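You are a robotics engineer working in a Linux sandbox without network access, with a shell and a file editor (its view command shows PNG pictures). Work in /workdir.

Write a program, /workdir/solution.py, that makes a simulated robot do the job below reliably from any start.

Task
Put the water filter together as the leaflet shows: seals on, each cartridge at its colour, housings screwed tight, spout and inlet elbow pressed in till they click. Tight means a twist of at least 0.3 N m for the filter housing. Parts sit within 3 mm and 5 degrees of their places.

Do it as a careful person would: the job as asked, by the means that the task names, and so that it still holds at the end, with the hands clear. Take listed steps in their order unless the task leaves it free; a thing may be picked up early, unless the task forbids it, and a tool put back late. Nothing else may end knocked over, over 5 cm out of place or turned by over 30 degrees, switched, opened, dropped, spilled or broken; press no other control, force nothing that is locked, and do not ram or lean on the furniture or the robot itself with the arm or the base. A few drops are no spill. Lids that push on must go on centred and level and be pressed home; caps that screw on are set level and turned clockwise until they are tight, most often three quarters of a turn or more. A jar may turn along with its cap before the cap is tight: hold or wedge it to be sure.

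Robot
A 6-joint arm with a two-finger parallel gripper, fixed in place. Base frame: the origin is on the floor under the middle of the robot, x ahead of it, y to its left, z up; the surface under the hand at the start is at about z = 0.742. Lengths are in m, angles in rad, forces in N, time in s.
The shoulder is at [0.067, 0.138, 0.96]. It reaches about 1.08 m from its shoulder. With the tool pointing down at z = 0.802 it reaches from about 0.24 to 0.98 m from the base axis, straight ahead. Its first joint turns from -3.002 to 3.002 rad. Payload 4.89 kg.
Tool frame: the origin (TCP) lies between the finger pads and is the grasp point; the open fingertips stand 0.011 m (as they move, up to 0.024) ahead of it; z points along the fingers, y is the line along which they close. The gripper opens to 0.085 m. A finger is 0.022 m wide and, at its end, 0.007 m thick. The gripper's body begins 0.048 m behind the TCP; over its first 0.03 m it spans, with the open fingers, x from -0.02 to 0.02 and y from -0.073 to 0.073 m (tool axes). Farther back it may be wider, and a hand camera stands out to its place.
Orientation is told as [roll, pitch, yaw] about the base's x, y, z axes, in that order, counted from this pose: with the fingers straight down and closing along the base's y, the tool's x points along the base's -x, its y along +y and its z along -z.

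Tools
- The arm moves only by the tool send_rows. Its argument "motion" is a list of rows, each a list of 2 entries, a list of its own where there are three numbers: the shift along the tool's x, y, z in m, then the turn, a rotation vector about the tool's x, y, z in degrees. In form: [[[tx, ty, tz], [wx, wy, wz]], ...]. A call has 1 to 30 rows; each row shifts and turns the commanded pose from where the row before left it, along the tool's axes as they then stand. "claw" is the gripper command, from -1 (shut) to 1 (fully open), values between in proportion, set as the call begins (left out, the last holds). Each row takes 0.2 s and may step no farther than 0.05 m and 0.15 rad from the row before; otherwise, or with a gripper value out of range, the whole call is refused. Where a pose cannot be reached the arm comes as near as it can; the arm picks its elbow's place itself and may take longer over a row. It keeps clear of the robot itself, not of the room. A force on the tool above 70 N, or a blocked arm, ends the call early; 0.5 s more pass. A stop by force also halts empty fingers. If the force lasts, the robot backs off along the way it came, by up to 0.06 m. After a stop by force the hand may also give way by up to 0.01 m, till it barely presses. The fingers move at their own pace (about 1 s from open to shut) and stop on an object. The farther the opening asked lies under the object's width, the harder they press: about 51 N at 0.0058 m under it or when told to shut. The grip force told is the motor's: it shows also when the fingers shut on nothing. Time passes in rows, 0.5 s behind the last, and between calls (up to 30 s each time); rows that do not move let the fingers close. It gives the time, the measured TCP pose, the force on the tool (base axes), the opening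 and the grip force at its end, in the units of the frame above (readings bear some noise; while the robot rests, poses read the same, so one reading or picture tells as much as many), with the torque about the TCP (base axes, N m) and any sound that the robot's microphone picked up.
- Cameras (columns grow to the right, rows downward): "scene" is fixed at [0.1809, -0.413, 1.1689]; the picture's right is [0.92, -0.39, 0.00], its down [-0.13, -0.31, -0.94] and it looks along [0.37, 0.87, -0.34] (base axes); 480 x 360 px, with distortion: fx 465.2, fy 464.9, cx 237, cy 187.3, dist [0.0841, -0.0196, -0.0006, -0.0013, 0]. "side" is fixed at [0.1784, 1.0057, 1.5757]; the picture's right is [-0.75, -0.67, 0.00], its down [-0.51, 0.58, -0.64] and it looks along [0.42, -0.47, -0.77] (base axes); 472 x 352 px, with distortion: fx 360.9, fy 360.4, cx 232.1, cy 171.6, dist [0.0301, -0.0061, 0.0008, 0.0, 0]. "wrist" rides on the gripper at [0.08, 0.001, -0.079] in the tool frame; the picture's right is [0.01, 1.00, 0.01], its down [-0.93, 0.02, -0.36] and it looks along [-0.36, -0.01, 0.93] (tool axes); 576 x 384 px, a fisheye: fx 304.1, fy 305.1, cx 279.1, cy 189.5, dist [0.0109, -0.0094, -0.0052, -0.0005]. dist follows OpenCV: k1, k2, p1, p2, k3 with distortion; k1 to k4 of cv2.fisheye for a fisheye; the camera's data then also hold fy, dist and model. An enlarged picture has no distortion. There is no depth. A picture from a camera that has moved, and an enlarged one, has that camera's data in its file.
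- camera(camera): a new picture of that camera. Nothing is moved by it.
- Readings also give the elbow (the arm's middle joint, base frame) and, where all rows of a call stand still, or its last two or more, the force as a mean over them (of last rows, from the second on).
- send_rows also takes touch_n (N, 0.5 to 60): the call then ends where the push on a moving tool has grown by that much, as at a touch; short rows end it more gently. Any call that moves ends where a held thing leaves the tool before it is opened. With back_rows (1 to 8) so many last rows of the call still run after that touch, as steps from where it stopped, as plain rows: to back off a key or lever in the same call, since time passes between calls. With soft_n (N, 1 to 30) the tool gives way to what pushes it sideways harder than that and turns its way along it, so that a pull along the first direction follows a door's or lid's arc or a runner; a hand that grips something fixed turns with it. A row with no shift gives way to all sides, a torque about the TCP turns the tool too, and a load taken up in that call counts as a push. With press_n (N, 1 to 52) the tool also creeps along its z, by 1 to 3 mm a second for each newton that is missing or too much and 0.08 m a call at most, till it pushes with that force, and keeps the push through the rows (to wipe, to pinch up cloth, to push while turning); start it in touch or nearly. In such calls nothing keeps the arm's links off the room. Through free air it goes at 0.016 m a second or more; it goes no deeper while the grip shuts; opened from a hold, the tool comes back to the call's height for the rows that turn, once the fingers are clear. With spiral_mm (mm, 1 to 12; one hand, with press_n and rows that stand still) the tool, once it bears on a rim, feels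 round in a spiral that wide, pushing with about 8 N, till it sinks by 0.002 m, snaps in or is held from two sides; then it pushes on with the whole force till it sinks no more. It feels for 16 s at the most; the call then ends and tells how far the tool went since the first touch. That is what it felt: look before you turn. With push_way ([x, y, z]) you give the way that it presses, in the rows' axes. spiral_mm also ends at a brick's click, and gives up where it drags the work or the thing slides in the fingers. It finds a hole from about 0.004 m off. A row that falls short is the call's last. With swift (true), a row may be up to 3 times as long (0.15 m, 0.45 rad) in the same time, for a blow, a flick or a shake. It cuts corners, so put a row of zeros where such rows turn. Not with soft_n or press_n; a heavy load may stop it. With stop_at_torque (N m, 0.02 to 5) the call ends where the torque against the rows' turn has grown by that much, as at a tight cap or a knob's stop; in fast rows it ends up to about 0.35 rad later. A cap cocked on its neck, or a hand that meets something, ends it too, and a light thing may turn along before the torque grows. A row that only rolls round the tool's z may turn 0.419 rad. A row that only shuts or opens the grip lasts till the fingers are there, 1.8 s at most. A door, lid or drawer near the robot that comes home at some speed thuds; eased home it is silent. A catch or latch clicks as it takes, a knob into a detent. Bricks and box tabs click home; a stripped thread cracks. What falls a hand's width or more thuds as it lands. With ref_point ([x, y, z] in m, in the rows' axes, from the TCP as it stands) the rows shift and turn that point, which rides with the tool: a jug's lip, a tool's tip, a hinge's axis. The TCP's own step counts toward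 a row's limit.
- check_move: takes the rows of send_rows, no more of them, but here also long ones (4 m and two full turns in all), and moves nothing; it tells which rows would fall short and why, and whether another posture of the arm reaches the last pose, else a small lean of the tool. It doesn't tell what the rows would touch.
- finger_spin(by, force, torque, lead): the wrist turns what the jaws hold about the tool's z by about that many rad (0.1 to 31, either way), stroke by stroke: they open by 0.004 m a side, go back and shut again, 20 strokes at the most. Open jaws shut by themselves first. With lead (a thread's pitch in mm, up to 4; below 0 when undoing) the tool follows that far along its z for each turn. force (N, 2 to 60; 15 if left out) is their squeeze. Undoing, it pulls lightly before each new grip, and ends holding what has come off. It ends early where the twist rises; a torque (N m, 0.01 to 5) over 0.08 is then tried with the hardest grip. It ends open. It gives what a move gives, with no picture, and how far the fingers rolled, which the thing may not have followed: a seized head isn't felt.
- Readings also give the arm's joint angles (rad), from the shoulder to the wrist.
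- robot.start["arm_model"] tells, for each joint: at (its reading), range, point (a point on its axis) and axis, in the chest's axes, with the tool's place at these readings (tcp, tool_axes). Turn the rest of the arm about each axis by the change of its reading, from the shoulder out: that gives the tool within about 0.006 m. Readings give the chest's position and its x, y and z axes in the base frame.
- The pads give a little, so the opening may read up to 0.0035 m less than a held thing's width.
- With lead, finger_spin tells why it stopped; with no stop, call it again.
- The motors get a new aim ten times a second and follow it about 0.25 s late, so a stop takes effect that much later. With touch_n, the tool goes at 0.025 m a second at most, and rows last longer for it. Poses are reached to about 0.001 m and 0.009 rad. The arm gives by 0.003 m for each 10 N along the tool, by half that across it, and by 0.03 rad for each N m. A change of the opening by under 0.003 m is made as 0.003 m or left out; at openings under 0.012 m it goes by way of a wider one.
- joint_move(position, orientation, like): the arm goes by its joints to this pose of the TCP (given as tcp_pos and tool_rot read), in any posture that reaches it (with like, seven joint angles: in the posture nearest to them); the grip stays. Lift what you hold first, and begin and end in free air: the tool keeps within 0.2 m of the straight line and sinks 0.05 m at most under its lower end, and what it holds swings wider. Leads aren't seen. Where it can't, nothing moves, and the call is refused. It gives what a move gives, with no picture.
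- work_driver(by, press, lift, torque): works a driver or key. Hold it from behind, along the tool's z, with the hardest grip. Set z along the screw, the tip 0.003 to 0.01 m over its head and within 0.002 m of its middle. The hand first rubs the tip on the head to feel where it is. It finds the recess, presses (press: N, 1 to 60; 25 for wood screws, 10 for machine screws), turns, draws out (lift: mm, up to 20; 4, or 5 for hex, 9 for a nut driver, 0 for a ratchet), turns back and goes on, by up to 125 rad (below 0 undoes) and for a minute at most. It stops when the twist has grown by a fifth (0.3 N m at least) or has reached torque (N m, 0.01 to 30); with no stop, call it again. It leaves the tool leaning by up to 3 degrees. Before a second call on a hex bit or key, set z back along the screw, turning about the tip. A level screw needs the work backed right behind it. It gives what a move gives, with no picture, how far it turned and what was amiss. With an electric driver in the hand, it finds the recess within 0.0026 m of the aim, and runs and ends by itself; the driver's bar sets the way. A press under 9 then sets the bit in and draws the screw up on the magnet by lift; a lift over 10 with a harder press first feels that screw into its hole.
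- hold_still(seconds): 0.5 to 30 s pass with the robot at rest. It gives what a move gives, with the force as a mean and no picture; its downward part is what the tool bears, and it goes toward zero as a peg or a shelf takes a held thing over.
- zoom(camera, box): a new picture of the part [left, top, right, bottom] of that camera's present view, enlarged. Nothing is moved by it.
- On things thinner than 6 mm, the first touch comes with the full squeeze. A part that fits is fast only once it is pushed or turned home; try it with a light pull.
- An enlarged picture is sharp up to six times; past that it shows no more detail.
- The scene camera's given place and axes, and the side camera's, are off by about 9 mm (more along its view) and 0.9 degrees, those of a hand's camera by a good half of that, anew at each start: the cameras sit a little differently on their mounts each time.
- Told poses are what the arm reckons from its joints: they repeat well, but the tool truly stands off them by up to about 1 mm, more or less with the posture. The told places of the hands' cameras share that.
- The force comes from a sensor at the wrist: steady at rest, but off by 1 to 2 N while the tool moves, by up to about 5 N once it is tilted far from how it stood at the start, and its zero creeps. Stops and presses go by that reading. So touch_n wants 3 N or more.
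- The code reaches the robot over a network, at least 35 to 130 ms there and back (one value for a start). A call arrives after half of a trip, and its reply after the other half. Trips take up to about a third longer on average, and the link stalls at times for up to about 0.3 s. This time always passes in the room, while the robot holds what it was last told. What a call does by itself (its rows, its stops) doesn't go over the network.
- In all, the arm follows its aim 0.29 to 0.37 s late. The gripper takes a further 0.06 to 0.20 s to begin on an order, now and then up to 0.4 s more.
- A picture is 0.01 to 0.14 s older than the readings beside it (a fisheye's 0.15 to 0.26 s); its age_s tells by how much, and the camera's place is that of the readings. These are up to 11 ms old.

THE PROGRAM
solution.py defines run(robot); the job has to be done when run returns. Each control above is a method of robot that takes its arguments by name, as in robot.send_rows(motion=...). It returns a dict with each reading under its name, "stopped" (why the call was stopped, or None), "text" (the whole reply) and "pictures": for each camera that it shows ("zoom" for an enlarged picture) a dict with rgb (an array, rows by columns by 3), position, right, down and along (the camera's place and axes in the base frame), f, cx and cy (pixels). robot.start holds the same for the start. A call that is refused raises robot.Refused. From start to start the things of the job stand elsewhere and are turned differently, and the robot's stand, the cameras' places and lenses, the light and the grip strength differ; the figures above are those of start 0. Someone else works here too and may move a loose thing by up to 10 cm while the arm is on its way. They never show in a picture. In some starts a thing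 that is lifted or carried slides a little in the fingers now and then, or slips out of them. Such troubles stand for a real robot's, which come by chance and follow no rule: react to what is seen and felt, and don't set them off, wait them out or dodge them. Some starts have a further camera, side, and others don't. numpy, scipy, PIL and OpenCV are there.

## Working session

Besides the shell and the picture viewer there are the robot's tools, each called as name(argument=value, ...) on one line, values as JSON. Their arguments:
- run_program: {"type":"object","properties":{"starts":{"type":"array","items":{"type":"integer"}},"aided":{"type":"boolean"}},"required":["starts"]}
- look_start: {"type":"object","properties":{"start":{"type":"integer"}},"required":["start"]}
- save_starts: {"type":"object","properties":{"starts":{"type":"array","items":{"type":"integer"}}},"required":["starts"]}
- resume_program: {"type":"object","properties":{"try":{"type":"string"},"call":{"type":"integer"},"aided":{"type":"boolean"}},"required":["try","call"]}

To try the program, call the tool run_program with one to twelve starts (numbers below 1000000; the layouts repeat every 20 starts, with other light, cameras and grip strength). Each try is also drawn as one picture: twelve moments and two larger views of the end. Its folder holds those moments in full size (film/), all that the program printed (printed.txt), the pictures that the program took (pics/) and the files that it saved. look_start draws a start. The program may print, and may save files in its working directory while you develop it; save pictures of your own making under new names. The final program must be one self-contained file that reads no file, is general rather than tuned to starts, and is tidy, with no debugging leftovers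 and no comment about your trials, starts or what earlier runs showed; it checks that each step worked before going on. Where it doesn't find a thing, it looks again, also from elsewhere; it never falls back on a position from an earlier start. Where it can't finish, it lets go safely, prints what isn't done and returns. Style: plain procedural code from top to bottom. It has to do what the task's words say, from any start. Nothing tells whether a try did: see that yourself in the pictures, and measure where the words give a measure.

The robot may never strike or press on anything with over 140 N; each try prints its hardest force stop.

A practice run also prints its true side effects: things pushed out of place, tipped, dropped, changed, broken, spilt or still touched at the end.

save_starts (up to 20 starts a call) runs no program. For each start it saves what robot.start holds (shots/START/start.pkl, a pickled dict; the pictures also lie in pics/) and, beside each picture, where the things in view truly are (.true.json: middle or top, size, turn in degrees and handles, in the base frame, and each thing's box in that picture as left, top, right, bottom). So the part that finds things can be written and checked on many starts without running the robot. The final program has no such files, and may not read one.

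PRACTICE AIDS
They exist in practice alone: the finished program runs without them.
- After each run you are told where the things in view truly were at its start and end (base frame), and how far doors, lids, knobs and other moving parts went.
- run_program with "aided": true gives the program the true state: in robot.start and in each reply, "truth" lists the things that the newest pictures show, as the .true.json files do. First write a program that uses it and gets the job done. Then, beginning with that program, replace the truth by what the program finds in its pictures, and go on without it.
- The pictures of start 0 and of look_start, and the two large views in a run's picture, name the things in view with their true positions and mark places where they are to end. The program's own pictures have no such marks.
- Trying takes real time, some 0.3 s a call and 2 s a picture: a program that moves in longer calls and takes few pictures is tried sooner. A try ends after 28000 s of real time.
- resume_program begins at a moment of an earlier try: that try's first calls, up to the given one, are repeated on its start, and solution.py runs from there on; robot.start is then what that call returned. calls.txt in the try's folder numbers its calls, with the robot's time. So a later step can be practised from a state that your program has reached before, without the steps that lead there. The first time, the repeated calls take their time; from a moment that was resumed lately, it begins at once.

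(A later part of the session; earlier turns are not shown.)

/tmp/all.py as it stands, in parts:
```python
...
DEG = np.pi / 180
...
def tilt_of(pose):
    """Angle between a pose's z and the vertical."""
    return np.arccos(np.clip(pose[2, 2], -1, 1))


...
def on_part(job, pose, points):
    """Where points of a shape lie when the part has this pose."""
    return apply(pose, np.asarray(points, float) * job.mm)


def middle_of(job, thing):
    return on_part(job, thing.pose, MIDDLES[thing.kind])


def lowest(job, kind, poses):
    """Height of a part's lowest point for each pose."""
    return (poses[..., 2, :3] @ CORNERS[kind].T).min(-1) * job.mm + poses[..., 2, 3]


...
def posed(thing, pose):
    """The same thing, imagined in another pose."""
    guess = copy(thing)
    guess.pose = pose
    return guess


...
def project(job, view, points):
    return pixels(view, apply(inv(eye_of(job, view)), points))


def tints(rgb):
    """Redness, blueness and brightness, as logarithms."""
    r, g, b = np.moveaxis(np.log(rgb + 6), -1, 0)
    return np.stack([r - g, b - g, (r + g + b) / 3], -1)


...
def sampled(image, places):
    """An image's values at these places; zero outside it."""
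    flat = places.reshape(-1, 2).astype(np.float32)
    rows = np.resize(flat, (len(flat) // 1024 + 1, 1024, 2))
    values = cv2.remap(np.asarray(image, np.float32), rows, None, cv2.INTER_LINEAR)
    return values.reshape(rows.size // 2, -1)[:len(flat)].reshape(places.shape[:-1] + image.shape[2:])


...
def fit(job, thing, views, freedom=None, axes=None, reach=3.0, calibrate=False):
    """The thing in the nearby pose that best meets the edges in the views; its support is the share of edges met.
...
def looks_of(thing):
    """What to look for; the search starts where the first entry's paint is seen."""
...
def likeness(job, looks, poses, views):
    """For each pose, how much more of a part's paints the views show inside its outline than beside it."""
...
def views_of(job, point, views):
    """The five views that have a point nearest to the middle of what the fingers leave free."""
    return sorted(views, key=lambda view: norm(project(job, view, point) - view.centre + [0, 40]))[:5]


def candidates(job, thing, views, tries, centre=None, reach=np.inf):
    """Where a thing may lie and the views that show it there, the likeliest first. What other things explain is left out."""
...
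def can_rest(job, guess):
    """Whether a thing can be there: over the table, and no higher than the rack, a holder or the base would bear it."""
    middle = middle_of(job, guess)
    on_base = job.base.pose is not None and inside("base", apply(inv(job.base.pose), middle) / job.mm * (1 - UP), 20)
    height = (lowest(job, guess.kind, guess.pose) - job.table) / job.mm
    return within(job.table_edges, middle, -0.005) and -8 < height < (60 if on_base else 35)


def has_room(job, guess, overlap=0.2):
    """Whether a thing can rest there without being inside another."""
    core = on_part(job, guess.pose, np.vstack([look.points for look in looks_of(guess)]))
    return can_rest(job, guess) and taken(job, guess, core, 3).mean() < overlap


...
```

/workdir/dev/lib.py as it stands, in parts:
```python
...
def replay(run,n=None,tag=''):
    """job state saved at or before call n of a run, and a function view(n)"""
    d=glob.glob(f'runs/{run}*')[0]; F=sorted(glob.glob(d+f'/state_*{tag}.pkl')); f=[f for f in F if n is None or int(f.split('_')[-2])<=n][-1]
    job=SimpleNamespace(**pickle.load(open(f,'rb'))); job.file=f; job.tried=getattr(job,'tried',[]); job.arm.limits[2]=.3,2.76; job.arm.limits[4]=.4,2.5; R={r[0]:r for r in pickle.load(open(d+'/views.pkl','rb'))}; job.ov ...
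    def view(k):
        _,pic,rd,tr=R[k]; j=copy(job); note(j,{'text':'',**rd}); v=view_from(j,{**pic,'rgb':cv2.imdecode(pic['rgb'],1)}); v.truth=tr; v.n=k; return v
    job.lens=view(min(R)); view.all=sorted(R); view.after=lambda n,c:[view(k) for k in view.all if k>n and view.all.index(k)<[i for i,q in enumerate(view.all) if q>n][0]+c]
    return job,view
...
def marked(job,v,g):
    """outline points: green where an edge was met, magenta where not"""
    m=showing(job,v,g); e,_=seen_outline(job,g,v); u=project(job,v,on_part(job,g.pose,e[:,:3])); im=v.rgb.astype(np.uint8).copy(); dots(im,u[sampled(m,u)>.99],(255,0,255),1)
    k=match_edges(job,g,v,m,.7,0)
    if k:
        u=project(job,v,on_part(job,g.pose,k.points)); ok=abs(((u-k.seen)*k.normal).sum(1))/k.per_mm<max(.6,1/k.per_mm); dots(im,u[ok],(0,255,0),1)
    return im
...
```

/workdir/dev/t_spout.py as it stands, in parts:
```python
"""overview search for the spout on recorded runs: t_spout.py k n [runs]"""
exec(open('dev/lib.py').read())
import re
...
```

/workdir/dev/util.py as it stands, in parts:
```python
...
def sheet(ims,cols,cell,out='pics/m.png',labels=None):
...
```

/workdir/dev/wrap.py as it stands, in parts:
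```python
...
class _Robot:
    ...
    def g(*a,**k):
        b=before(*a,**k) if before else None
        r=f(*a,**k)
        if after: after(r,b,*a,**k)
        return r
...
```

run_program(starts=[227,249,258,244,230,233,235,222,225,228])

```text
start 227: the program ran to its end; ended at 1398 s after 837 calls; force stops 0; side effects: none; picture: runs/040_start227/film.png
truly, at the start (base frame, m): filter base middle [0.329, -0.528, 0.765], turned -119.0 degrees; housing seal middle [0.487, -0.801, 0.757], turned -172.0 degrees; white filter cartridge middle [0.693, -0.651, 0.783], turned -51.0 degrees; housing seal middle [0.407, -0.813, 0.757], turned -172.0 degrees; blue filter cartridge middle [0.606, -0.589, 0.783], turned 6.0 degrees; housing seal middle [0.326, -0.824, 0.757], turned -172.0 degrees; black filter cartridge middle [0.555, -0.496, 0.783], turned 20.0 degrees; filter housing middle [0.142, -0.624, 0.764], turned -92.0 degrees; filter housing middle [0.005, -0.5, 0.764], turned 149.0 degrees; filter housing middle [0.086, -0.784, 0.764], turned 146.0 degrees; filter spout middle [0.226, -0.822, 0.755], turned -18.0 degrees; inlet elbow middle [0.519, -0.666, 0.746], turned 43.0 degrees
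truly, at the end (base frame, m): filter base middle [0.331, -0.527, 0.765], turned -118.0 degrees; housing seal middle [0.33, -0.527, 0.774], turned -169.0 degrees; white filter cartridge middle [0.368, -0.458, 0.817], turned -51.0 degrees; housing seal middle [0.367, -0.457, 0.774], turned -149.0 degrees; blue filter cartridge middle [0.331, -0.527, 0.816], turned 6.0 degrees; housing seal middle [0.294, -0.597, 0.774], turned -166.0 degrees; black filter cartridge middle [0.294, -0.597, 0.816], turned 23.0 degrees; filter housing middle [0.368, -0.457, 0.825], turned 65.0 degrees; filter housing middle [0.294, -0.596, 0.825], turned -97.0 degrees; filter housing middle [0.331, -0.527, 0.825], turned -10.0 degrees; filter spout middle [0.247, -0.639, 0.842], turned -119.0 degrees; inlet elbow middle [0.4, -0.397, 0.797], turned -116.0 degrees; spout holder middle [0.213, -0.793, 0.753], turned -169.0 degrees; seal holder middle [0.406, -0.814, 0.747], turned -171.0 degrees; leaflet middle [0.434, -0.988, 0.875], turned -174.0 degrees
The water filter is assembled.
t 1398 real 3270 cpu 186 mishaps at []

start 249: the program ran to its end; ended at 1567 s after 958 calls; force stops 1, the hardest at 70 N; side effects: none; picture: runs/040_start249/film.png
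truly, at the start (base frame, m): filter base middle [0.551, -0.282, 0.772], turned -12.0 degrees; housing seal middle [0.754, -0.474, 0.759], turned -139.0 degrees; white filter cartridge middle [0.904, -0.18, 0.792], turned 97.0 degrees; housing seal middle [0.699, -0.522, 0.759], turned -139.0 degrees; blue filter cartridge middle [0.924, -0.379, 0.792], turned 80.0 degrees; housing seal middle [0.643, -0.569, 0.758], turned -139.0 degrees; black filter cartridge middle [0.793, -0.13, 0.792], turned 57.0 degrees; filter housing middle [0.34, -0.396, 0.77], turned 123.0 degrees; filter housing middle [0.223, -0.566, 0.77], turned 101.0 degrees; filter housing middle [0.386, -0.649, 0.77], turned -63.0 degrees; filter spout middle [0.575, -0.601, 0.765], turned 107.0 degrees; inlet elbow middle [0.912, -0.449, 0.765], turned -2.0 degrees; spout holder middle [0.54, -0.605, 0.758], turned -149.0 degrees; seal holder middle [0.699, -0.522, 0.749], turned -139.0 degrees
truly, at the end (base frame, m): filter base middle [0.554, -0.281, 0.772], turned -12.0 degrees; housing seal middle [0.554, -0.282, 0.782], turned -148.0 degrees; white filter cartridge middle [0.466, -0.262, 0.831], turned 99.0 degrees; housing seal middle [0.466, -0.262, 0.782], turned -154.0 degrees; blue filter cartridge middle [0.554, -0.281, 0.83], turned 86.0 degrees; housing seal middle [0.642, -0.3, 0.782], turned -173.0 degrees; black filter cartridge middle [0.642, -0.3, 0.83], turned 61.0 degrees; filter housing middle [0.466, -0.262, 0.84], turned -19.0 degrees; filter housing middle [0.642, -0.3, 0.84], turned -60.0 degrees; filter housing middle [0.554, -0.281, 0.84], turned -109.0 degrees; filter spout middle [0.045, -0.439, 0.75], turned 105.0 degrees; inlet elbow middle [0.389, -0.245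, 0.808], turned -11.0 degrees; seal holder middle [0.699, -0.522, 0.749], turned -139.0 degrees; spout holder middle [0.54, -0.605, 0.758], turned -149.0 degrees; elbow holder middle [0.881, -0.45, 0.758], turned -102.0 degrees; leaflet middle [0.772, -0.721, 0.875], turned -149.0 degrees
Mishap with the spout: the hand met something on its way
Mishap with the spout: the hand met something on its way
Mishap with the spout: the hand met something on its way
Mishap with the spout: the hand met something on its way
Mishap with the spout: the hand met something on its way
Stopped: the spout could not be fitted. Not done: spout.
t 1567 real 3365 cpu 234 mishaps at [822, 853, 884, 914, 944, 956]

start 258: the program ran to its end; ended at 1448 s after 844 calls; force stops 0; side effects: none; picture: runs/040_start258/film.png
truly, at the start (base frame, m): filter base middle [0.584, 0.025, 0.78], turned -175.0 degrees; housing seal middle [0.838, -0.081, 0.768], turned -97.0 degrees; white filter cartridge middle [0.646, 0.332, 0.8], turned -173.0 degrees; housing seal middle [0.829, -0.161, 0.768], turned -97.0 degrees; blue filter cartridge middle [0.732, 0.171, 0.8], turned 56.0 degrees; housing seal middle [0.82, -0.241, 0.768], turned -97.0 degrees; black filter cartridge middle [0.812, 0.18, 0.8], turned 148.0 degrees; filter housing middle [0.617, -0.142, 0.778], turned -47.0 degrees; filter housing middle [0.489, -0.379, 0.805], turned -118.0 degrees; filter housing middle [0.592, -0.318, 0.778], turned -124.0 degrees; filter spout middle [0.905, -0.293, 0.759], turned -117.0 degrees; inlet elbow middle [0.849, 0.087, 0.773], turned 104.0 degrees; elbow holder middle [0.874, 0.059, 0.766], turned -141.0 degrees
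truly, at the end (base frame, m): filter base middle [0.585, 0.026, 0.78], turned -176.0 degrees; housing seal middle [0.675, 0.032, 0.79], turned -144.0 degrees; white filter cartridge middle [0.675, 0.033, 0.839], turned -174.0 degrees; housing seal middle [0.586, 0.025, 0.79], turned -114.0 degrees; blue filter cartridge middle [0.585, 0.026, 0.839], turned 54.0 degrees; housing seal middle [0.495, 0.018, 0.79], turned -86.0 degrees; black filter cartridge middle [0.495, 0.019, 0.839], turned 146.0 degrees; filter housing middle [0.585, 0.026, 0.849], turned 102.0 degrees; filter housing middle [0.494, 0.019, 0.849], turned 176.0 degrees; filter housing middle [0.675, 0.033, 0.849], turned -140.0 degrees; filter spout middle [0.423, 0.038, 0.869], turned -175.0 degrees; inlet elbow middle [0.754, 0.039, 0.817], turned -175.0 degrees
The water filter is assembled.
t 1448 real 3268 cpu 206 mishaps at []

start 244: the simulator could not run this start; take another

start 230: the program ran to its end; ended at 1993 s after 1283 calls; force stops 0; side effects: none; picture: runs/040_start230/film.png
truly, at the start (base frame, m): filter base middle [0.393, 0.194, 0.777], turned 101.0 degrees; housing seal middle [0.657, 0.38, 0.768], turned -85.0 degrees; white filter cartridge middle [0.525, 0.375, 0.795], turned -38.0 degrees; housing seal middle [0.663, 0.302, 0.768], turned -85.0 degrees; blue filter cartridge middle [0.349, 0.442, 0.795], turned -131.0 degrees; housing seal middle [0.669, 0.224, 0.768], turned -85.0 degrees; black filter cartridge middle [0.401, 0.678, 0.795], turned 50.0 degrees; filter housing middle [0.364, -0.044, 0.775], turned -150.0 degrees; filter housing middle [0.618, -0.106, 0.775], turned 46.0 degrees; filter housing middle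 [0.508, -0.056, 0.775], turned -20.0 degrees; filter spout middle [0.573, 0.171, 0.758], turned 79.0 degrees; inlet elbow middle [0.612, 0.449, 0.758], turned 43.0 degrees; spout holder middle [0.724, 0.105, 0.765], turned -119.0 degrees; seal holder middle [0.663, 0.302, 0.758], turned -85.0 degrees
truly, at the end (base frame, m): 
Mishap with the black cartridge: stopped in row 7: the held thing left the tool
Mishap with the black cartridge: stopped in row 17: the held thing left the tool
The water filter is assembled.
t 1993 real 3203 cpu 337 mishaps at [381, 692]

start 233: the program ran to its end; ended at 1588 s after 1000 calls; force stops 0; side effects: none; picture: runs/040_start233/film.png
truly, at the start (base frame, m): filter base middle [0.518, 0.498, 0.775], turned 172.0 degrees; housing seal middle [0.795, 0.462, 0.763], turned -104.0 degrees; white filter cartridge middle [0.602, 0.606, 0.794], turned 54.0 degrees; housing seal middle [0.777, 0.389, 0.763], turned -104.0 degrees; blue filter cartridge middle [0.623, 0.681, 0.794], turned -21.0 degrees; housing seal middle [0.758, 0.316, 0.763], turned -104.0 degrees; black filter cartridge middle [0.464, 0.709, 0.794], turned 161.0 degrees; filter housing middle [0.448, 0.214, 0.773], turned 48.0 degrees; filter housing middle [0.49, 0.064, 0.773], turned 22.0 degrees; filter housing middle [0.619, 0.176, 0.773], turned 38.0 degrees; filter spout middle [0.802, 0.191, 0.754], turned 123.0 degrees; inlet elbow middle [0.714, 0.59, 0.754], turned -80.0 degrees; spout holder middle [0.753, 0.166, 0.762], turned -77.0 degrees
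truly, at the end (base frame, m): filter base middle [0.518, 0.5, 0.775], turned 172.0 degrees; housing seal middle [0.433, 0.512, 0.784], turned -118.0 degrees; white filter cartridge middle [0.604, 0.489, 0.831], turned 59.0 degrees; housing seal middle [0.518, 0.499, 0.784], turned -92.0 degrees; blue filter cartridge middle [0.518, 0.5, 0.83], turned -26.0 degrees; housing seal middle [0.603, 0.488, 0.784], turned -119.0 degrees; black filter cartridge middle [0.434, 0.512, 0.831], turned 167.0 degrees; filter housing middle [0.603, 0.488, 0.84], turned 35.0 degrees; filter housing middle [0.518, 0.5, 0.84], turned 28.0 degrees; filter housing middle [0.433, 0.512, 0.84], turned 21.0 degrees; filter spout middle [0.372, 0.544, 0.858], turned 171.0 degrees; inlet elbow middle [0.676, 0.478, 0.809], turned 174.0 degrees
Mishap with the housing: stopped in row 8: the held thing left the tool
The water filter is assembled.
t 1588 real 4275 cpu 152 mishaps at [467]

start 235: the program ran to its end; ended at 1486 s after 880 calls; force stops 0; side effects: none; picture: runs/040_start235/film.png
truly, at the start (base frame, m): filter base middle [0.576, 0.11, 0.77], turned 162.0 degrees; housing seal middle [0.852, 0.097, 0.76], turned -101.0 degrees; white filter cartridge middle [0.618, 0.31, 0.789], turned 16.0 degrees; housing seal middle [0.837, 0.023, 0.76], turned -101.0 degrees; blue filter cartridge middle [0.839, 0.282, 0.789], turned -117.0 degrees; housing seal middle [0.822, -0.052, 0.76], turned -101.0 degrees; black filter cartridge middle [0.744, 0.28, 0.789], turned 125.0 degrees; filter housing middle [0.477, -0.193, 0.768], turned -95.0 degrees; filter housing middle [0.533, -0.346, 0.768], turned -15.0 degrees; filter housing middle [0.693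, -0.247, 0.768], turned 113.0 degrees; filter spout middle [0.788, -0.213, 0.758], turned 171.0 degrees; inlet elbow middle [0.972, 0.173, 0.763], turned -155.0 degrees
truly, at the end (base frame, m): filter base middle [0.574, 0.111, 0.77], turned 162.0 degrees; housing seal middle [0.492, 0.136, 0.779], turned -109.0 degrees; white filter cartridge middle [0.656, 0.084, 0.826], turned 19.0 degrees; housing seal middle [0.656, 0.084, 0.779], turned -101.0 degrees; blue filter cartridge middle [0.574, 0.111, 0.826], turned -122.0 degrees; housing seal middle [0.575, 0.11, 0.779], turned -77.0 degrees; black filter cartridge middle [0.493, 0.138, 0.826], turned 119.0 degrees; filter housing middle [0.655, 0.084, 0.835], turned -155.0 degrees; filter housing middle [0.492, 0.138, 0.835], turned -104.0 degrees; filter housing middle [0.574, 0.111, 0.835], turned -22.0 degrees; filter spout middle [0.438, 0.18, 0.854], turned 161.0 degrees; inlet elbow middle [0.726, 0.061, 0.805], turned 162.0 degrees
Mishap with the elbow: the fingers stopped short of their hold
The water filter is assembled.
t 1486 real 2800 cpu 222 mishaps at [664]

start 222: the program ran to its end; ended at 1497 s after 869 calls; force stops 0; side effects: none; picture: runs/040_start222/film.png
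truly, at the start (base frame, m): filter base middle [0.625, -0.007, 0.771], turned -83.0 degrees; housing seal middle [0.776, 0.101, 0.76], turned -93.0 degrees; white filter cartridge middle [0.774, 0.218, 0.79], turned -77.0 degrees; housing seal middle [0.773, 0.029, 0.76], turned -93.0 degrees; blue filter cartridge middle [0.57, 0.253, 0.79], turned 125.0 degrees; housing seal middle [0.77, -0.042, 0.76], turned -93.0 degrees; black filter cartridge middle [0.845, 0.214, 0.79], turned 154.0 degrees; filter housing middle [0.48, -0.242, 0.769], turned -75.0 degrees; filter housing middle [0.57, -0.405, 0.769], turned 47.0 degrees; filter housing middle [0.708, -0.258, 0.769], turned -163.0 degrees; filter spout middle [0.815, -0.238, 0.751], turned -140.0 degrees; inlet elbow middle [0.928, 0.223, 0.75], turned -67.0 degrees; spout holder middle [0.843, -0.156, 0.758], turned -150.0 degrees
truly, at the end (base frame, m): filter base middle [0.626, -0.007, 0.771], turned -83.0 degrees; housing seal middle [0.626, -0.007, 0.78], turned -103.0 degrees; white filter cartridge middle [0.616, 0.078, 0.826], turned -81.0 degrees; housing seal middle [0.616, 0.077, 0.78], turned -108.0 degrees; blue filter cartridge middle [0.626, -0.007, 0.826], turned 120.0 degrees; housing seal middle [0.637, -0.092, 0.78], turned -90.0 degrees; black filter cartridge middle [0.637, -0.091, 0.826], turned 152.0 degrees; filter housing middle [0.626, -0.007, 0.835], turned -149.0 degrees; filter housing middle [0.637, -0.091, 0.835], turned 77.0 degrees; filter housing middle [0.616, 0.078, 0.835], turned -131.0 degrees; filter spout middle [0.622, -0.159, 0.854], turned -83.0 degrees; inlet elbow middle [0.606, 0.151, 0.805], turned -82.0 degrees; spout holder middle [0.843, -0.156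, 0.758], turned -150.0 degrees; seal holder middle [0.773, 0.026, 0.75], turned -93.0 degrees
Mishap with the housing: the housing is not where it was
The water filter is assembled.
t 1497 real 2785 cpu 197 mishaps at [470]

start 225: the program ran to its end; ended at 1587 s after 981 calls; force stops 0; side effects: none; picture: runs/040_start225/film.png
truly, at the start (base frame, m): filter base middle [0.377, -0.457, 0.762], turned 130.0 degrees; housing seal middle [0.588, -0.609, 0.752], turned -130.0 degrees; white filter cartridge middle [0.517, -0.249, 0.782], turned 56.0 degrees; housing seal middle [0.54, -0.667, 0.752], turned -130.0 degrees; blue filter cartridge middle [0.623, -0.214, 0.782], turned -90.0 degrees; housing seal middle [0.492, -0.725, 0.752], turned -130.0 degrees; black filter cartridge middle [0.615, -0.425, 0.782], turned -55.0 degrees; filter housing middle [0.212, -0.609, 0.761], turned 42.0 degrees; filter housing middle [0.206, -0.822, 0.786], turned -153.0 degrees; filter housing middle [0.339, -0.701, 0.761], turned -128.0 degrees; filter spout middle [0.435, -0.85, 0.75], turned -81.0 degrees; inlet elbow middle [0.691, -0.567, 0.741], turned 78.0 degrees; spout holder middle [0.401, -0.812, 0.749], turned -111.0 degrees
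truly, at the end (base frame, m): filter base middle [0.377, -0.457, 0.762], turned 130.0 degrees; housing seal middle [0.434, -0.525, 0.772], turned -139.0 degrees; white filter cartridge middle [0.433, -0.525, 0.819], turned 50.0 degrees; housing seal middle [0.321, -0.391, 0.772], turned -147.0 degrees; blue filter cartridge middle [0.378, -0.457, 0.819], turned -87.0 degrees; housing seal middle [0.378, -0.458, 0.772], turned -131.0 degrees; black filter cartridge middle [0.321, -0.39, 0.819], turned -57.0 degrees; filter housing middle [0.377, -0.457, 0.828], turned 121.0 degrees; filter housing middle [0.321, -0.39, 0.828], turned 167.0 degrees; filter housing middle [0.433, -0.525, 0.828], turned -31.0 degrees; filter spout middle [0.297, -0.324, 0.847], turned 129.0 degrees; inlet elbow middle [0.482, -0.583, 0.797], turned 131.0 degrees; elbow holder middle [0.688, -0.5, 0.749], turned -93.0 degrees
Mishap with the seal: the seal has slipped out
The water filter is assembled.
t 1587 real 2874 cpu 257 mishaps at [250]

start 228: the program ran to its end; ended at 1487 s after 856 calls; force stops 0; side effects: none; picture: runs/040_start228/film.png
truly, at the start (base frame, m): filter base middle [0.502, 0.069, 0.767], turned -68.0 degrees; housing seal middle [0.68, 0.142, 0.757], turned -92.0 degrees; white filter cartridge middle [0.414, 0.353, 0.786], turned -118.0 degrees; housing seal middle [0.677, 0.067, 0.757], turned -92.0 degrees; blue filter cartridge middle [0.647, 0.361, 0.786], turned -91.0 degrees; housing seal middle [0.674, -0.008, 0.757], turned -92.0 degrees; black filter cartridge middle [0.69, 0.401, 0.786], turned 2.0 degrees; filter housing middle [0.471, -0.185, 0.766], turned -104.0 degrees; filter housing middle [0.366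, -0.141, 0.766], turned 33.0 degrees; filter housing middle [0.556, -0.306, 0.766], turned 149.0 degrees; filter spout middle [0.705, -0.074, 0.762], turned -89.0 degrees; inlet elbow middle [0.719, 0.322, 0.748], turned 58.0 degrees
truly, at the end (base frame, m): filter base middle [0.501, 0.067, 0.767], turned -68.0 degrees; housing seal middle [0.502, 0.066, 0.776], turned -95.0 degrees; white filter cartridge middle [0.472, 0.142, 0.82], turned -123.0 degrees; housing seal middle [0.472, 0.141, 0.776], turned -99.0 degrees; blue filter cartridge middle [0.502, 0.066, 0.82], turned -91.0 degrees; housing seal middle [0.532, -0.009, 0.776], turned -122.0 degrees; black filter cartridge middle [0.532, -0.009, 0.82], turned -5.0 degrees; filter housing middle [0.501, 0.067, 0.829], turned 52.0 degrees; filter housing middle [0.471, 0.142, 0.829], turned -177.0 degrees; filter housing middle [0.531, -0.009, 0.829], turned 11.0 degrees; filter spout middle [0.534, -0.074, 0.847], turned -71.0 degrees; inlet elbow middle [0.445, 0.208, 0.8], turned -66.0 degrees; spout holder middle [0.721, -0.151, 0.755], turned -120.0 degrees; seal holder middle [0.678, 0.067, 0.747], turned -92.0 degrees
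The water filter is assembled.
t 1487 real 2521 cpu 206 mishaps at []
```

```bash
cd /workdir; grep -A50 "== spout" runs/040_start249/log.txt | cut -c1-210; grep -B3 -A2 "limit at" runs/040_start249/log.txt | cut -c1-200; ls runs/040_start244 2>/dev/null | tail -3; tail -3 runs/040_start244/log.txt | cut -c1-200; grep -A70 "== black" runs/040_start230/log.txt | cut -c1-170 | head -50
```

```text
1340 c803 == spout real 3211
1357 c815 measure spout True 0.75 (26.0 -518.5 756.5) t94 moved 4.4 
1357 c816 take spout w 24 cost 0.0 tilt 50 awk 1.5
1368 c822    ! ["out of reach, approached as far as the arm can: row 5 (row 5: the arm would meet the robot's body; short by 0.003 m and 0.0 rad)"] 
1370 c822 MISHAP the hand met something on its way ['bring', 'take'] (66.5 -449.1 787.9) t130 0.036 [0.0, -1.2, -0.5]
1388 c834   base 0.97 moved 0.0 0.0deg 
1388 c834 near
1401 c846 measure spout True 0.75 (25.9 -518.0 755.9) t93 moved 0.8 
1401 c847 take spout w 9 cost 0.6 tilt 50 awk 1.5
1410 c853    ! ["out of reach, approached as far as the arm can: row 6 (row 6: the arm would meet the robot's body; short by 0.005 m and 0.0 rad)"] 
1412 c853 MISHAP the hand met something on its way ['bring', 'take'] (83.3 -419.2 787.5) t130 0.0208 [0.1, -1.6, -0.1]
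1430 c865   base 0.95 moved 0.3 -0.1deg 
1430 c865 near
1443 c877 measure spout True 0.80 (26.2 -518.2 756.4) t94 moved 0.6 
1443 c878 take spout w 24 cost 0.0 tilt 50 awk 2.3
1452 c884    ! ["out of reach, approached as far as the arm can: row 6 (row 6: the arm would meet the robot's body; short by 0.005 m and 0.0 rad)"] 
1455 c884 MISHAP the hand met something on its way ['bring', 'take'] (66.1 -449.7 788.1) t130 0.036 [-0.2, -0.5, -0.4]
1472 c896   base 0.95 moved 0.1 0.0deg 
1472 c896 near
1485 c908 measure spout True 0.74 (26.1 -517.9 756.1) t93 moved 0.4 
1485 c909 take spout w 9 cost 1.0 tilt 50 awk 1.5
1495 c914    ! ["out of reach, approached as far as the arm can: row 6 (row 6: the arm would meet the robot's body; short by 0.005 m and 0.0 rad)"] 
1497 c914 MISHAP the hand met something on its way ['bring', 'take'] (91.6 -404.8 786.3) t130 0.0208 [-0.5, -1.0, 0.2]
1515 c926   base 1.00 moved 0.3 0.1deg 
1515 c926 near
1530 c938 measure spout True 0.71 (26.1 -518.8 756.1) t95 moved 0.9 
1530 c939 take spout w 9 cost 0.6 tilt 50 awk 2.4
1543 c944    ! ["out of reach, approached as far as the arm can: row 5 (row 5: the arm would meet the robot's body; short by 0.004 m and 0.0 rad)"] 
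1545 c944 MISHAP the hand met something on its way ['bring', 'take'] (85.1 -417.7 786.7) t130 0.0208 [0.0, -0.8, -0.2]
1563 c956   base 1.00 moved 0.1 0.0deg 
1563 c956 near
1563 c956 MISHAP the spout could not be fitted ['install', 'install'] (569.5 -387.8 984.2) t156 0.0208 [-0.1, 0.3, -0.5]
 496 c337   base moved False 0.83 163 [-0.2 -0.2 -0. ]
 496 c337   in hand  lean 0
 504 c339   seated (-0.7 0.3 11.9) t0 [0.4, -0.8, 0.8]
 512 c346    ! [] stopped in row 5: the force on the tool passed its limit at 70 N (the readings are from after the stop)
 517 c348   push 52 proud -0.6
 517 c348 == blue cartridge real 954
 549 c361 == black cartridge real 989
 557 c369 measure black cartridge True 0.95 (401.2 677.7 749.1) t0 moved 1.2 
 557 c370 take black cartridge w 33 cost 0.0 tilt 0 awk 0.0
 572 c379   taken dz -0.0 open 33.3
 572 c381    ! ['heard: thud'] stopped in row 7: the held thing left the tool
 574 c381 MISHAP stopped in row 7: the held thing left the tool ['bring', 'set_on_base', 'travel', 'follow'] (433.9 580.6 980.7) t179 0.0 [-0.7, 1.1, 0.6]
 589 c393   base 1.00 moved 0.2 0.0deg 
 589 c393 near
 596 c401 measure holder True 0.79 (601.3 560.7 777.1) t179 moved 3.6 
 608 c413 measure elbow True 0.92 (601.9 470.5 758.6) t90 moved 0.4 
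 645 c443 tour 0.48 8
 662 c451 measure housing False 0.40 (379.8 -35.5 754.3) t3 moved 0.0 
 675 c459 measure housing False 0.43 (379.6 -35.3 755.8) t1 moved 0.0 
 693 c467 measure housing False 0.39 (345.9 300.8 788.2) t16 moved 0.0 
 706 c475 measure housing False 0.17 (444.3 691.7 803.2) t109 moved 0.0 
 748 c509 tour 0.8 9
 775 c525 measure housing True 0.78 (322.0 -68.4 775.3) t91 moved 72.3 
 804 c549 measure black cartridge False 0.65 (432.3 763.0 763.9) t89 moved 94.3 
 838 c579 tour 0.48 8
 874 c603 measure black cartridge False 0.64 (431.9 763.1 765.1) t89 moved 2.3 
 904 c627 measure black cartridge False 0.62 (432.6 762.9 764.7) t89 moved 91.1 
 949 c661 tour 0.8 9
 973 c677 measure black cartridge True 0.70 (419.5 674.7 765.5) t91 moved 1.6 
 973 c678 take black cartridge w 33 cost 0.6 tilt 10 awk 0.2
 994 c689   taken dz -0.0 open 30.7
 994 c692    ! ['heard: thud'] stopped in row 17: the held thing left the tool
 998 c692 MISHAP stopped in row 17: the held thing left the tool ['bring', 'set_on_base', 'travel', 'follow'] (433.5 455.0 971.4) t137 0.0 [-0.7, 0.1, 0.0]
1014 c704   base 1.00 moved 0.5 -0.0deg 
1014 c704 near
1022 c712 measure holder True 0.76 (601.7 560.5 777.2) t179 moved 0.4 
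1034 c724 measure elbow True 0.86 (602.4 470.5 758.2) t90 moved 0.6 
1044 c732 measure black cartridge False 0.70 (419.6 675.4 804.8) t90 moved 0.0 
1077 c762 tour 0.48 8
1110 c786 measure black cartridge True 0.82 (504.5 318.2 764.1) t89 moved 87.9 
1110 c787 take black cartridge w 33 cost 0.0 tilt 45 awk 1.2
1129 c798   taken dz 0.6 open 30.7
1136 c804   base moved False 0.91 128 [ 0.4 -0.3 -0. ]
1136 c804   in hand  lean 44
1148 c810    bears [ 1.3 -1.1 20.3] [-2.  -0.1 15. ] at [10.1  2.2]
1160 c819   seated (1.9 0.8 13.5) t0 [2.3, -2.9, 0.3]
1177 c829   push 52 proud 0.1
1177 c829 == housing real 1605
1186 c837 measure housing True 0.74 (652.7 -71.3 774.8) t89 moved 1.6 
1186 c838 take housing w 50 cost 0.0 tilt 45 awk 1.2
1208 c851   taken dz 0.7 open 50.7
1215 c856   base moved False 0.48 24 [-0.1  0.8 -0. ]
1215 c856   in hand  lean 44
1235 c861   seated (-0.2 1.4 10.1) t0 [1.8, -0.3, -0.1]
1268 c874   screw dz -2.6  -3 [2.9] 3
1287 c880   screw dz -2.4  -4 [2.9] 2tail: cannot open 'runs/040_start244/log.txt' for reading: No such file or directory
```

```bash
cd /workdir; head -24 runs/040_start230/log.txt | cut -c1-250; cat > /tmp/a.py <<'E'
exec(open('dev/lib.py').read())
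job,view=replay('040_start230',678,'take'); ims=[]
th=[t for t in job.things if t.colour=='black'][0]
for k in [k for k in view.all if 525<k<=549 or 661<k<=677]:
    v=view(k); g=fit(job,th,[v],(1,1,1,.02,.02,.02)); print(k,round(g.support,2),end=' '); ims.append(marked(job,v,th))
h=min([t for t in job.things if t.kind=='housing'],key=lambda t:t.pose[0,3])
for k in [k for k in view.all if 443<k<=451 or 509<k<=525]:
    v=view(k); ims.append(marked(job,v,h))
sheet(ims,4,400)
E
python /tmp/a.py
```

```text
  30 c34 tour 0.48 8
  76 c66 base (393.5 193.4 783.5) t0 mm 0.931 ('white', 'blue', 'black') 
 117 c78 measure elbow True 0.86 (602.2 470.6 758.8) t91 moved 1.3 
 127 c86 measure housing False 0.47 (381.1 -35.5 757.9) t6 moved 0.0 
 149 c94 measure housing False 0.50 (383.9 -30.9 765.9) t2 moved 0.0 
 165 c102 measure housing False 0.50 (383.4 -34.8 771.0) t6 moved 0.0 
 199 c111 measure housing False 0.24 (963.2 758.2 792.3) t93 moved 0.0 
 217 c120 measure housing False 0.23 (961.2 759.5 785.1) t88 moved 0.0 
 231 c132 measure spout True 0.81 (528.9 114.5 761.8) t93 moved 4.5 
 231 c132 survey [('bas', 0.94), ('hol', 0.76), ('hol', 0.65), ('sea', 0.77), ('sea', 0.74), ('sea', 0.76), ('car', 0.83), ('car', 0.77), ('car', 0.96), ('elb', 0.86), ('hou', 0.62), ('hou', 0.69), ('hou', 0.23), ('spo', 0.81)]
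 231 c132 == seal real 568
 244 c140 measure seal True 0.99 (669.6 223.3 766.4) t1 moved 3.5 
 244 c141 take seal w 6 cost 0.0 tilt 0 awk 1.0
 260 c150   taken dz 1.0 open 4.8
 266 c154   base moved False 0.91 218 [-0.3  0.4 -0. ]
 267 c156   ring [ 2.  -4.8] 
 271 c159   seated (-0.3 -0.1 16.5) t0 [-0.1, 0.6, 0.4]
 302 c185   seal (flat)
 302 c185 == seal real 637
 312 c193 measure seal True 0.99 (663.4 301.1 766.2) t1 moved 3.0 
 312 c194 take seal w 6 cost 0.0 tilt 1 awk 1.0
 335 c205   taken dz 1.3 open 4.4
 341 c209   base moved False 0.95 442 [ 0.4  0.  -0.1]
 342 c211   ring [ 5.3 -2.1] 
529 0.93 533 0.73 537 0.68 541 0.6 545 0.6 549 0.69 665 0.56 669 0.6 673 0.68 677 0.64 
```

View /workdir/pics/m.png

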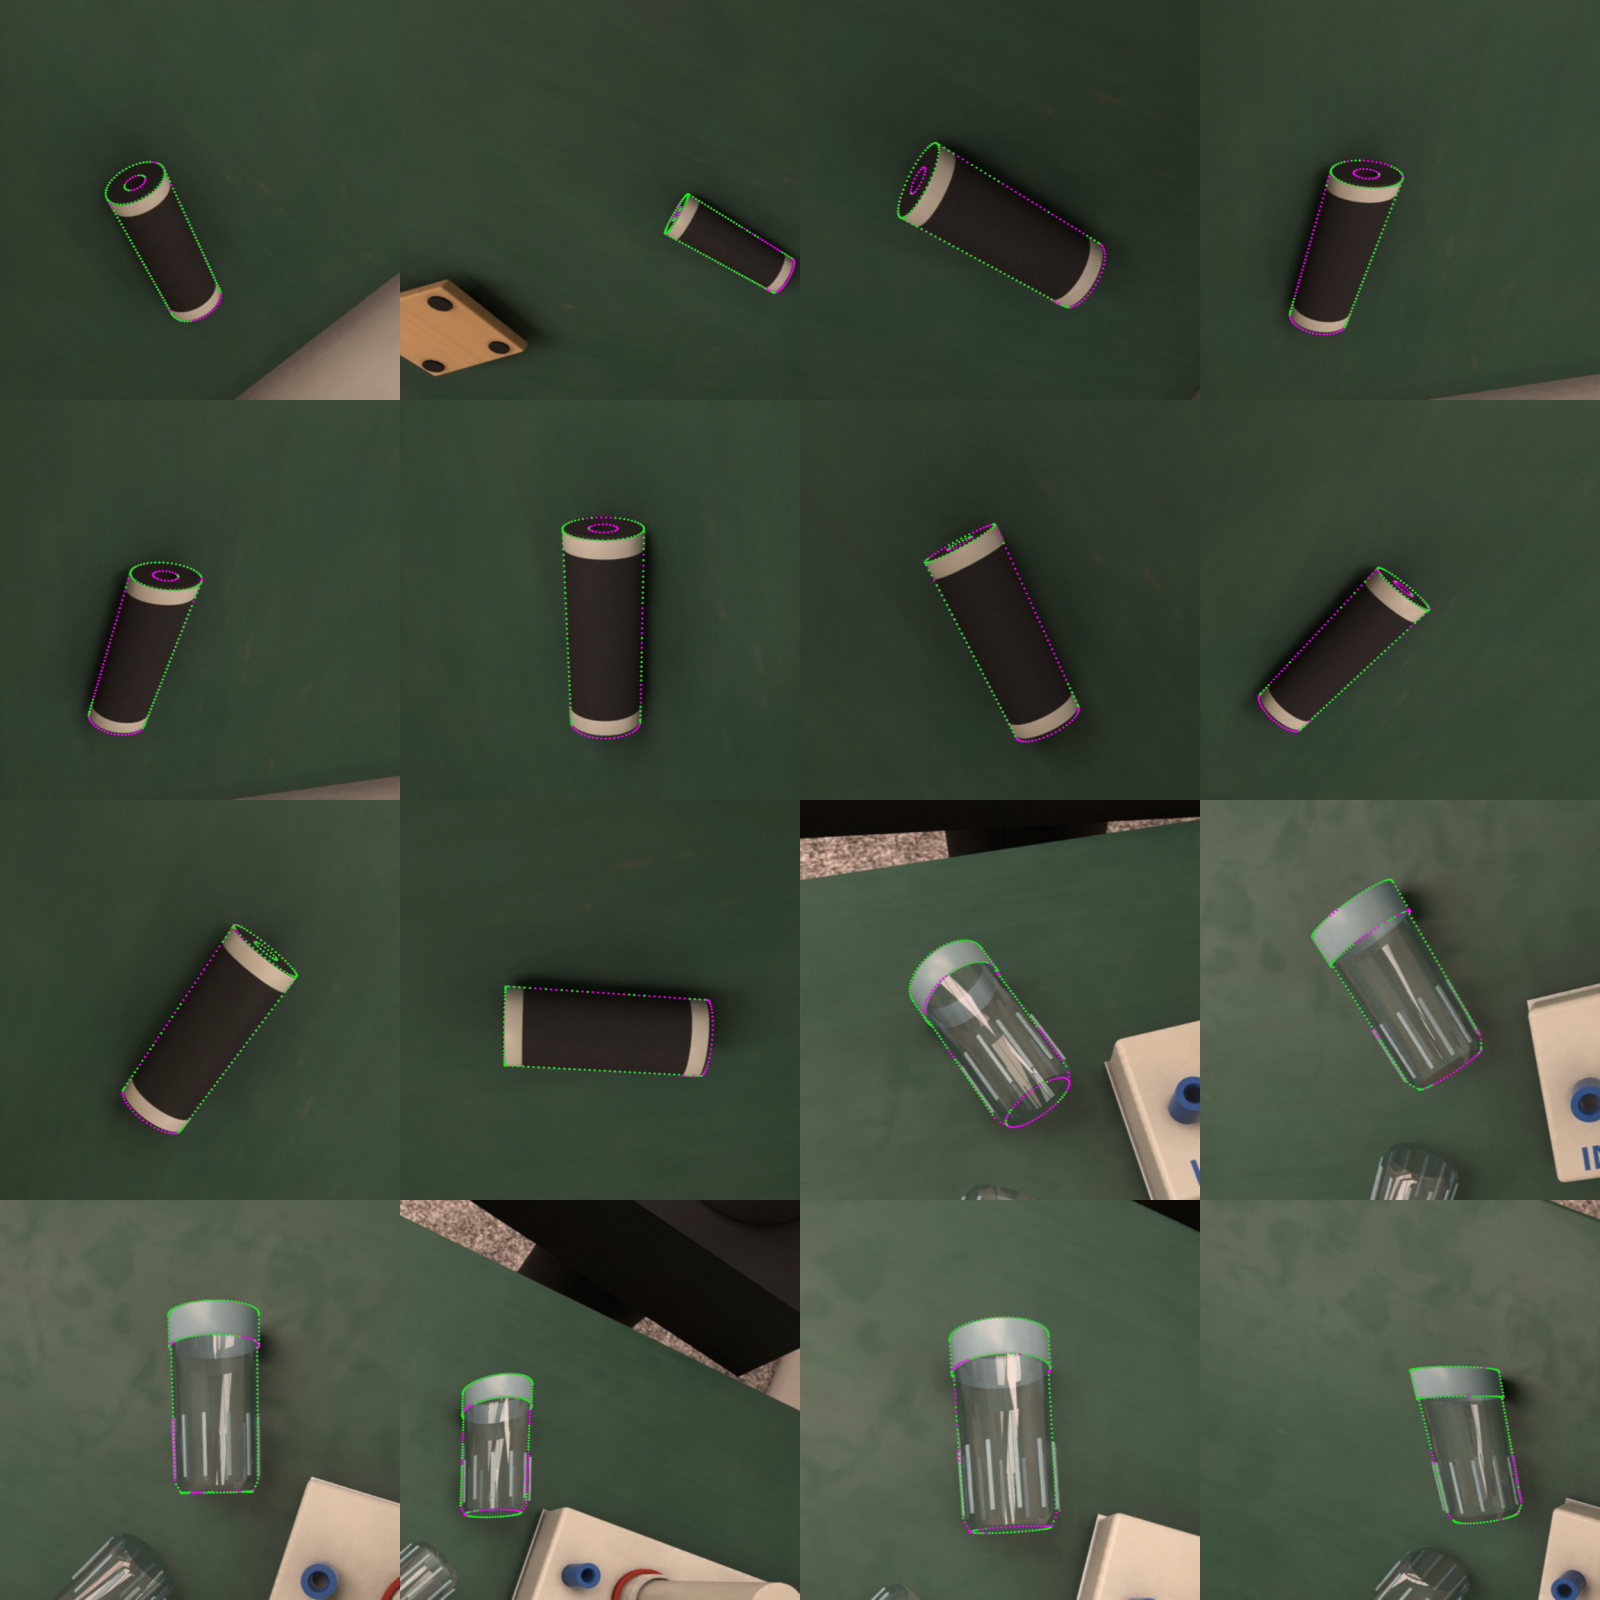

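```bash
cd /workdir; cat > /tmp/a.py <<'E'
exec(open('dev/lib.py').read())
job,view=replay('040_start230',443,'measure'); print(job.file,job.white,job.table_tint)
th=min([t for t in job.things if t.kind=='housing'],key=lambda t:t.pose[0,3])
T=min([t for t in replay('040_start230',678,'take')[0].things if t.kind=='housing'],key=lambda t:t.pose[0,3])
print('room',has_room(job,posed(th,T.pose)),can_rest(job,T))
ims=[]
for V,kw in (([view(447),view(451)],dict(tries=4,centre=middle_of(job,th),reach=.117)),([view(k) for k in view.all if 4<k<=34],dict(tries=12))):
    for g,b in candidates(job,th,V,**kw): print('cand',np.round(middle_of(job,g),3),'%.0f %.2f low %.0f'%(tilt_of(g.pose)/DEG,g.support,1e3*(lowest(job,g.kind,g.pose)-job.table)),likeness(job,looks_of(g),g.pose[None],b))
    b=views_of(job,middle_of(job,T),V)
    print('true',likeness(job,looks_of(T),T.pose[None],b),[likeness(job,[l],T.pose[None],b) for l in looks_of(T)],fit(job,posed(th,T.pose),b).support)
    for v in b[:2]:
        ims+=[v.rgb.astype(np.uint8)]+[np.uint8(255*np.clip(np.dstack([s[...,0],s[...,0],s[...,1]*.5]),0,1)) for s in v.sought.values()]
        u=project(job,v,on_part(job,T.pose,[[0,0,9]])); print(np.round(sampled(v.tint,u)-job.white,2),np.round(sampled(tints(v.rgb),u),2))
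sheet(ims,3,400)
E
python /tmp/a.py
```

```text
runs/040_start230/state_0443_measure.pkl [0.35015973 0.08588788 1.036121  ] [-0.33896542 -0.2771964   4.247088  ]
room True True
cand [ 0.393 -0.03   0.81 ] 0 0.23 low 11 [0.07881784]
cand [ 0.388 -0.032  0.808] 2 0.19 low 9 [0.11688086]
cand [ 0.431 -0.071  0.779] 86 0.18 low 0 [0.06803751]
cand [ 0.464 -0.087  0.776] 90 0.04 low 0 [-1.8626451e-09]
true [0.08026932] [array([0.2219511], dtype=float32), array([-1.8626451e-09], dtype=float32)] 0.6839622641509434
[[-0.05  0.09 -0.02]] [[ 0.1  -0.05  5.34]]
[[-0.14  0.12 -0.28]] [[-0.04 -0.04  5.03]]
cand [ 0.381 -0.034  0.811] 4 0.45 low 11 [0.576629]
cand [ 0.381 -0.033  0.809] 3 0.42 low 9 [0.3832984]
cand [0.531 0.368 0.802] 176 0.30 low 2 [0.18881555]
cand [0.531 0.368 0.802] 176 0.29 low 2 [0.18856956]
cand [0.397 0.036 0.801] 171 0.30 low 0 [0.08623518]
cand [0.41  0.647 0.808] 17 0.17 low 4 [-1.8626451e-09]
cand [0.406 0.628 0.816] 2 0.14 low 17 [0.0225665]
cand [1.057 0.146 0.776] 89 0.16 low 0 [0.01176912]
cand [1.05  0.13  0.779] 86 0.13 low 0 [-1.8626451e-09]
cand [1.021 0.277 0.78 ] 95 0.27 low 2 [0.00338023]
true [0.08320674] [array([0.23109601], dtype=float32), array([-1.8626451e-09], dtype=float32)] 0.6448598130841121
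[[-0.35 -0.09 -1.04]] [[0. 0. 0.]]
[[-0.35 -0.09 -1.04]] [[0. 0. 0.]]
```

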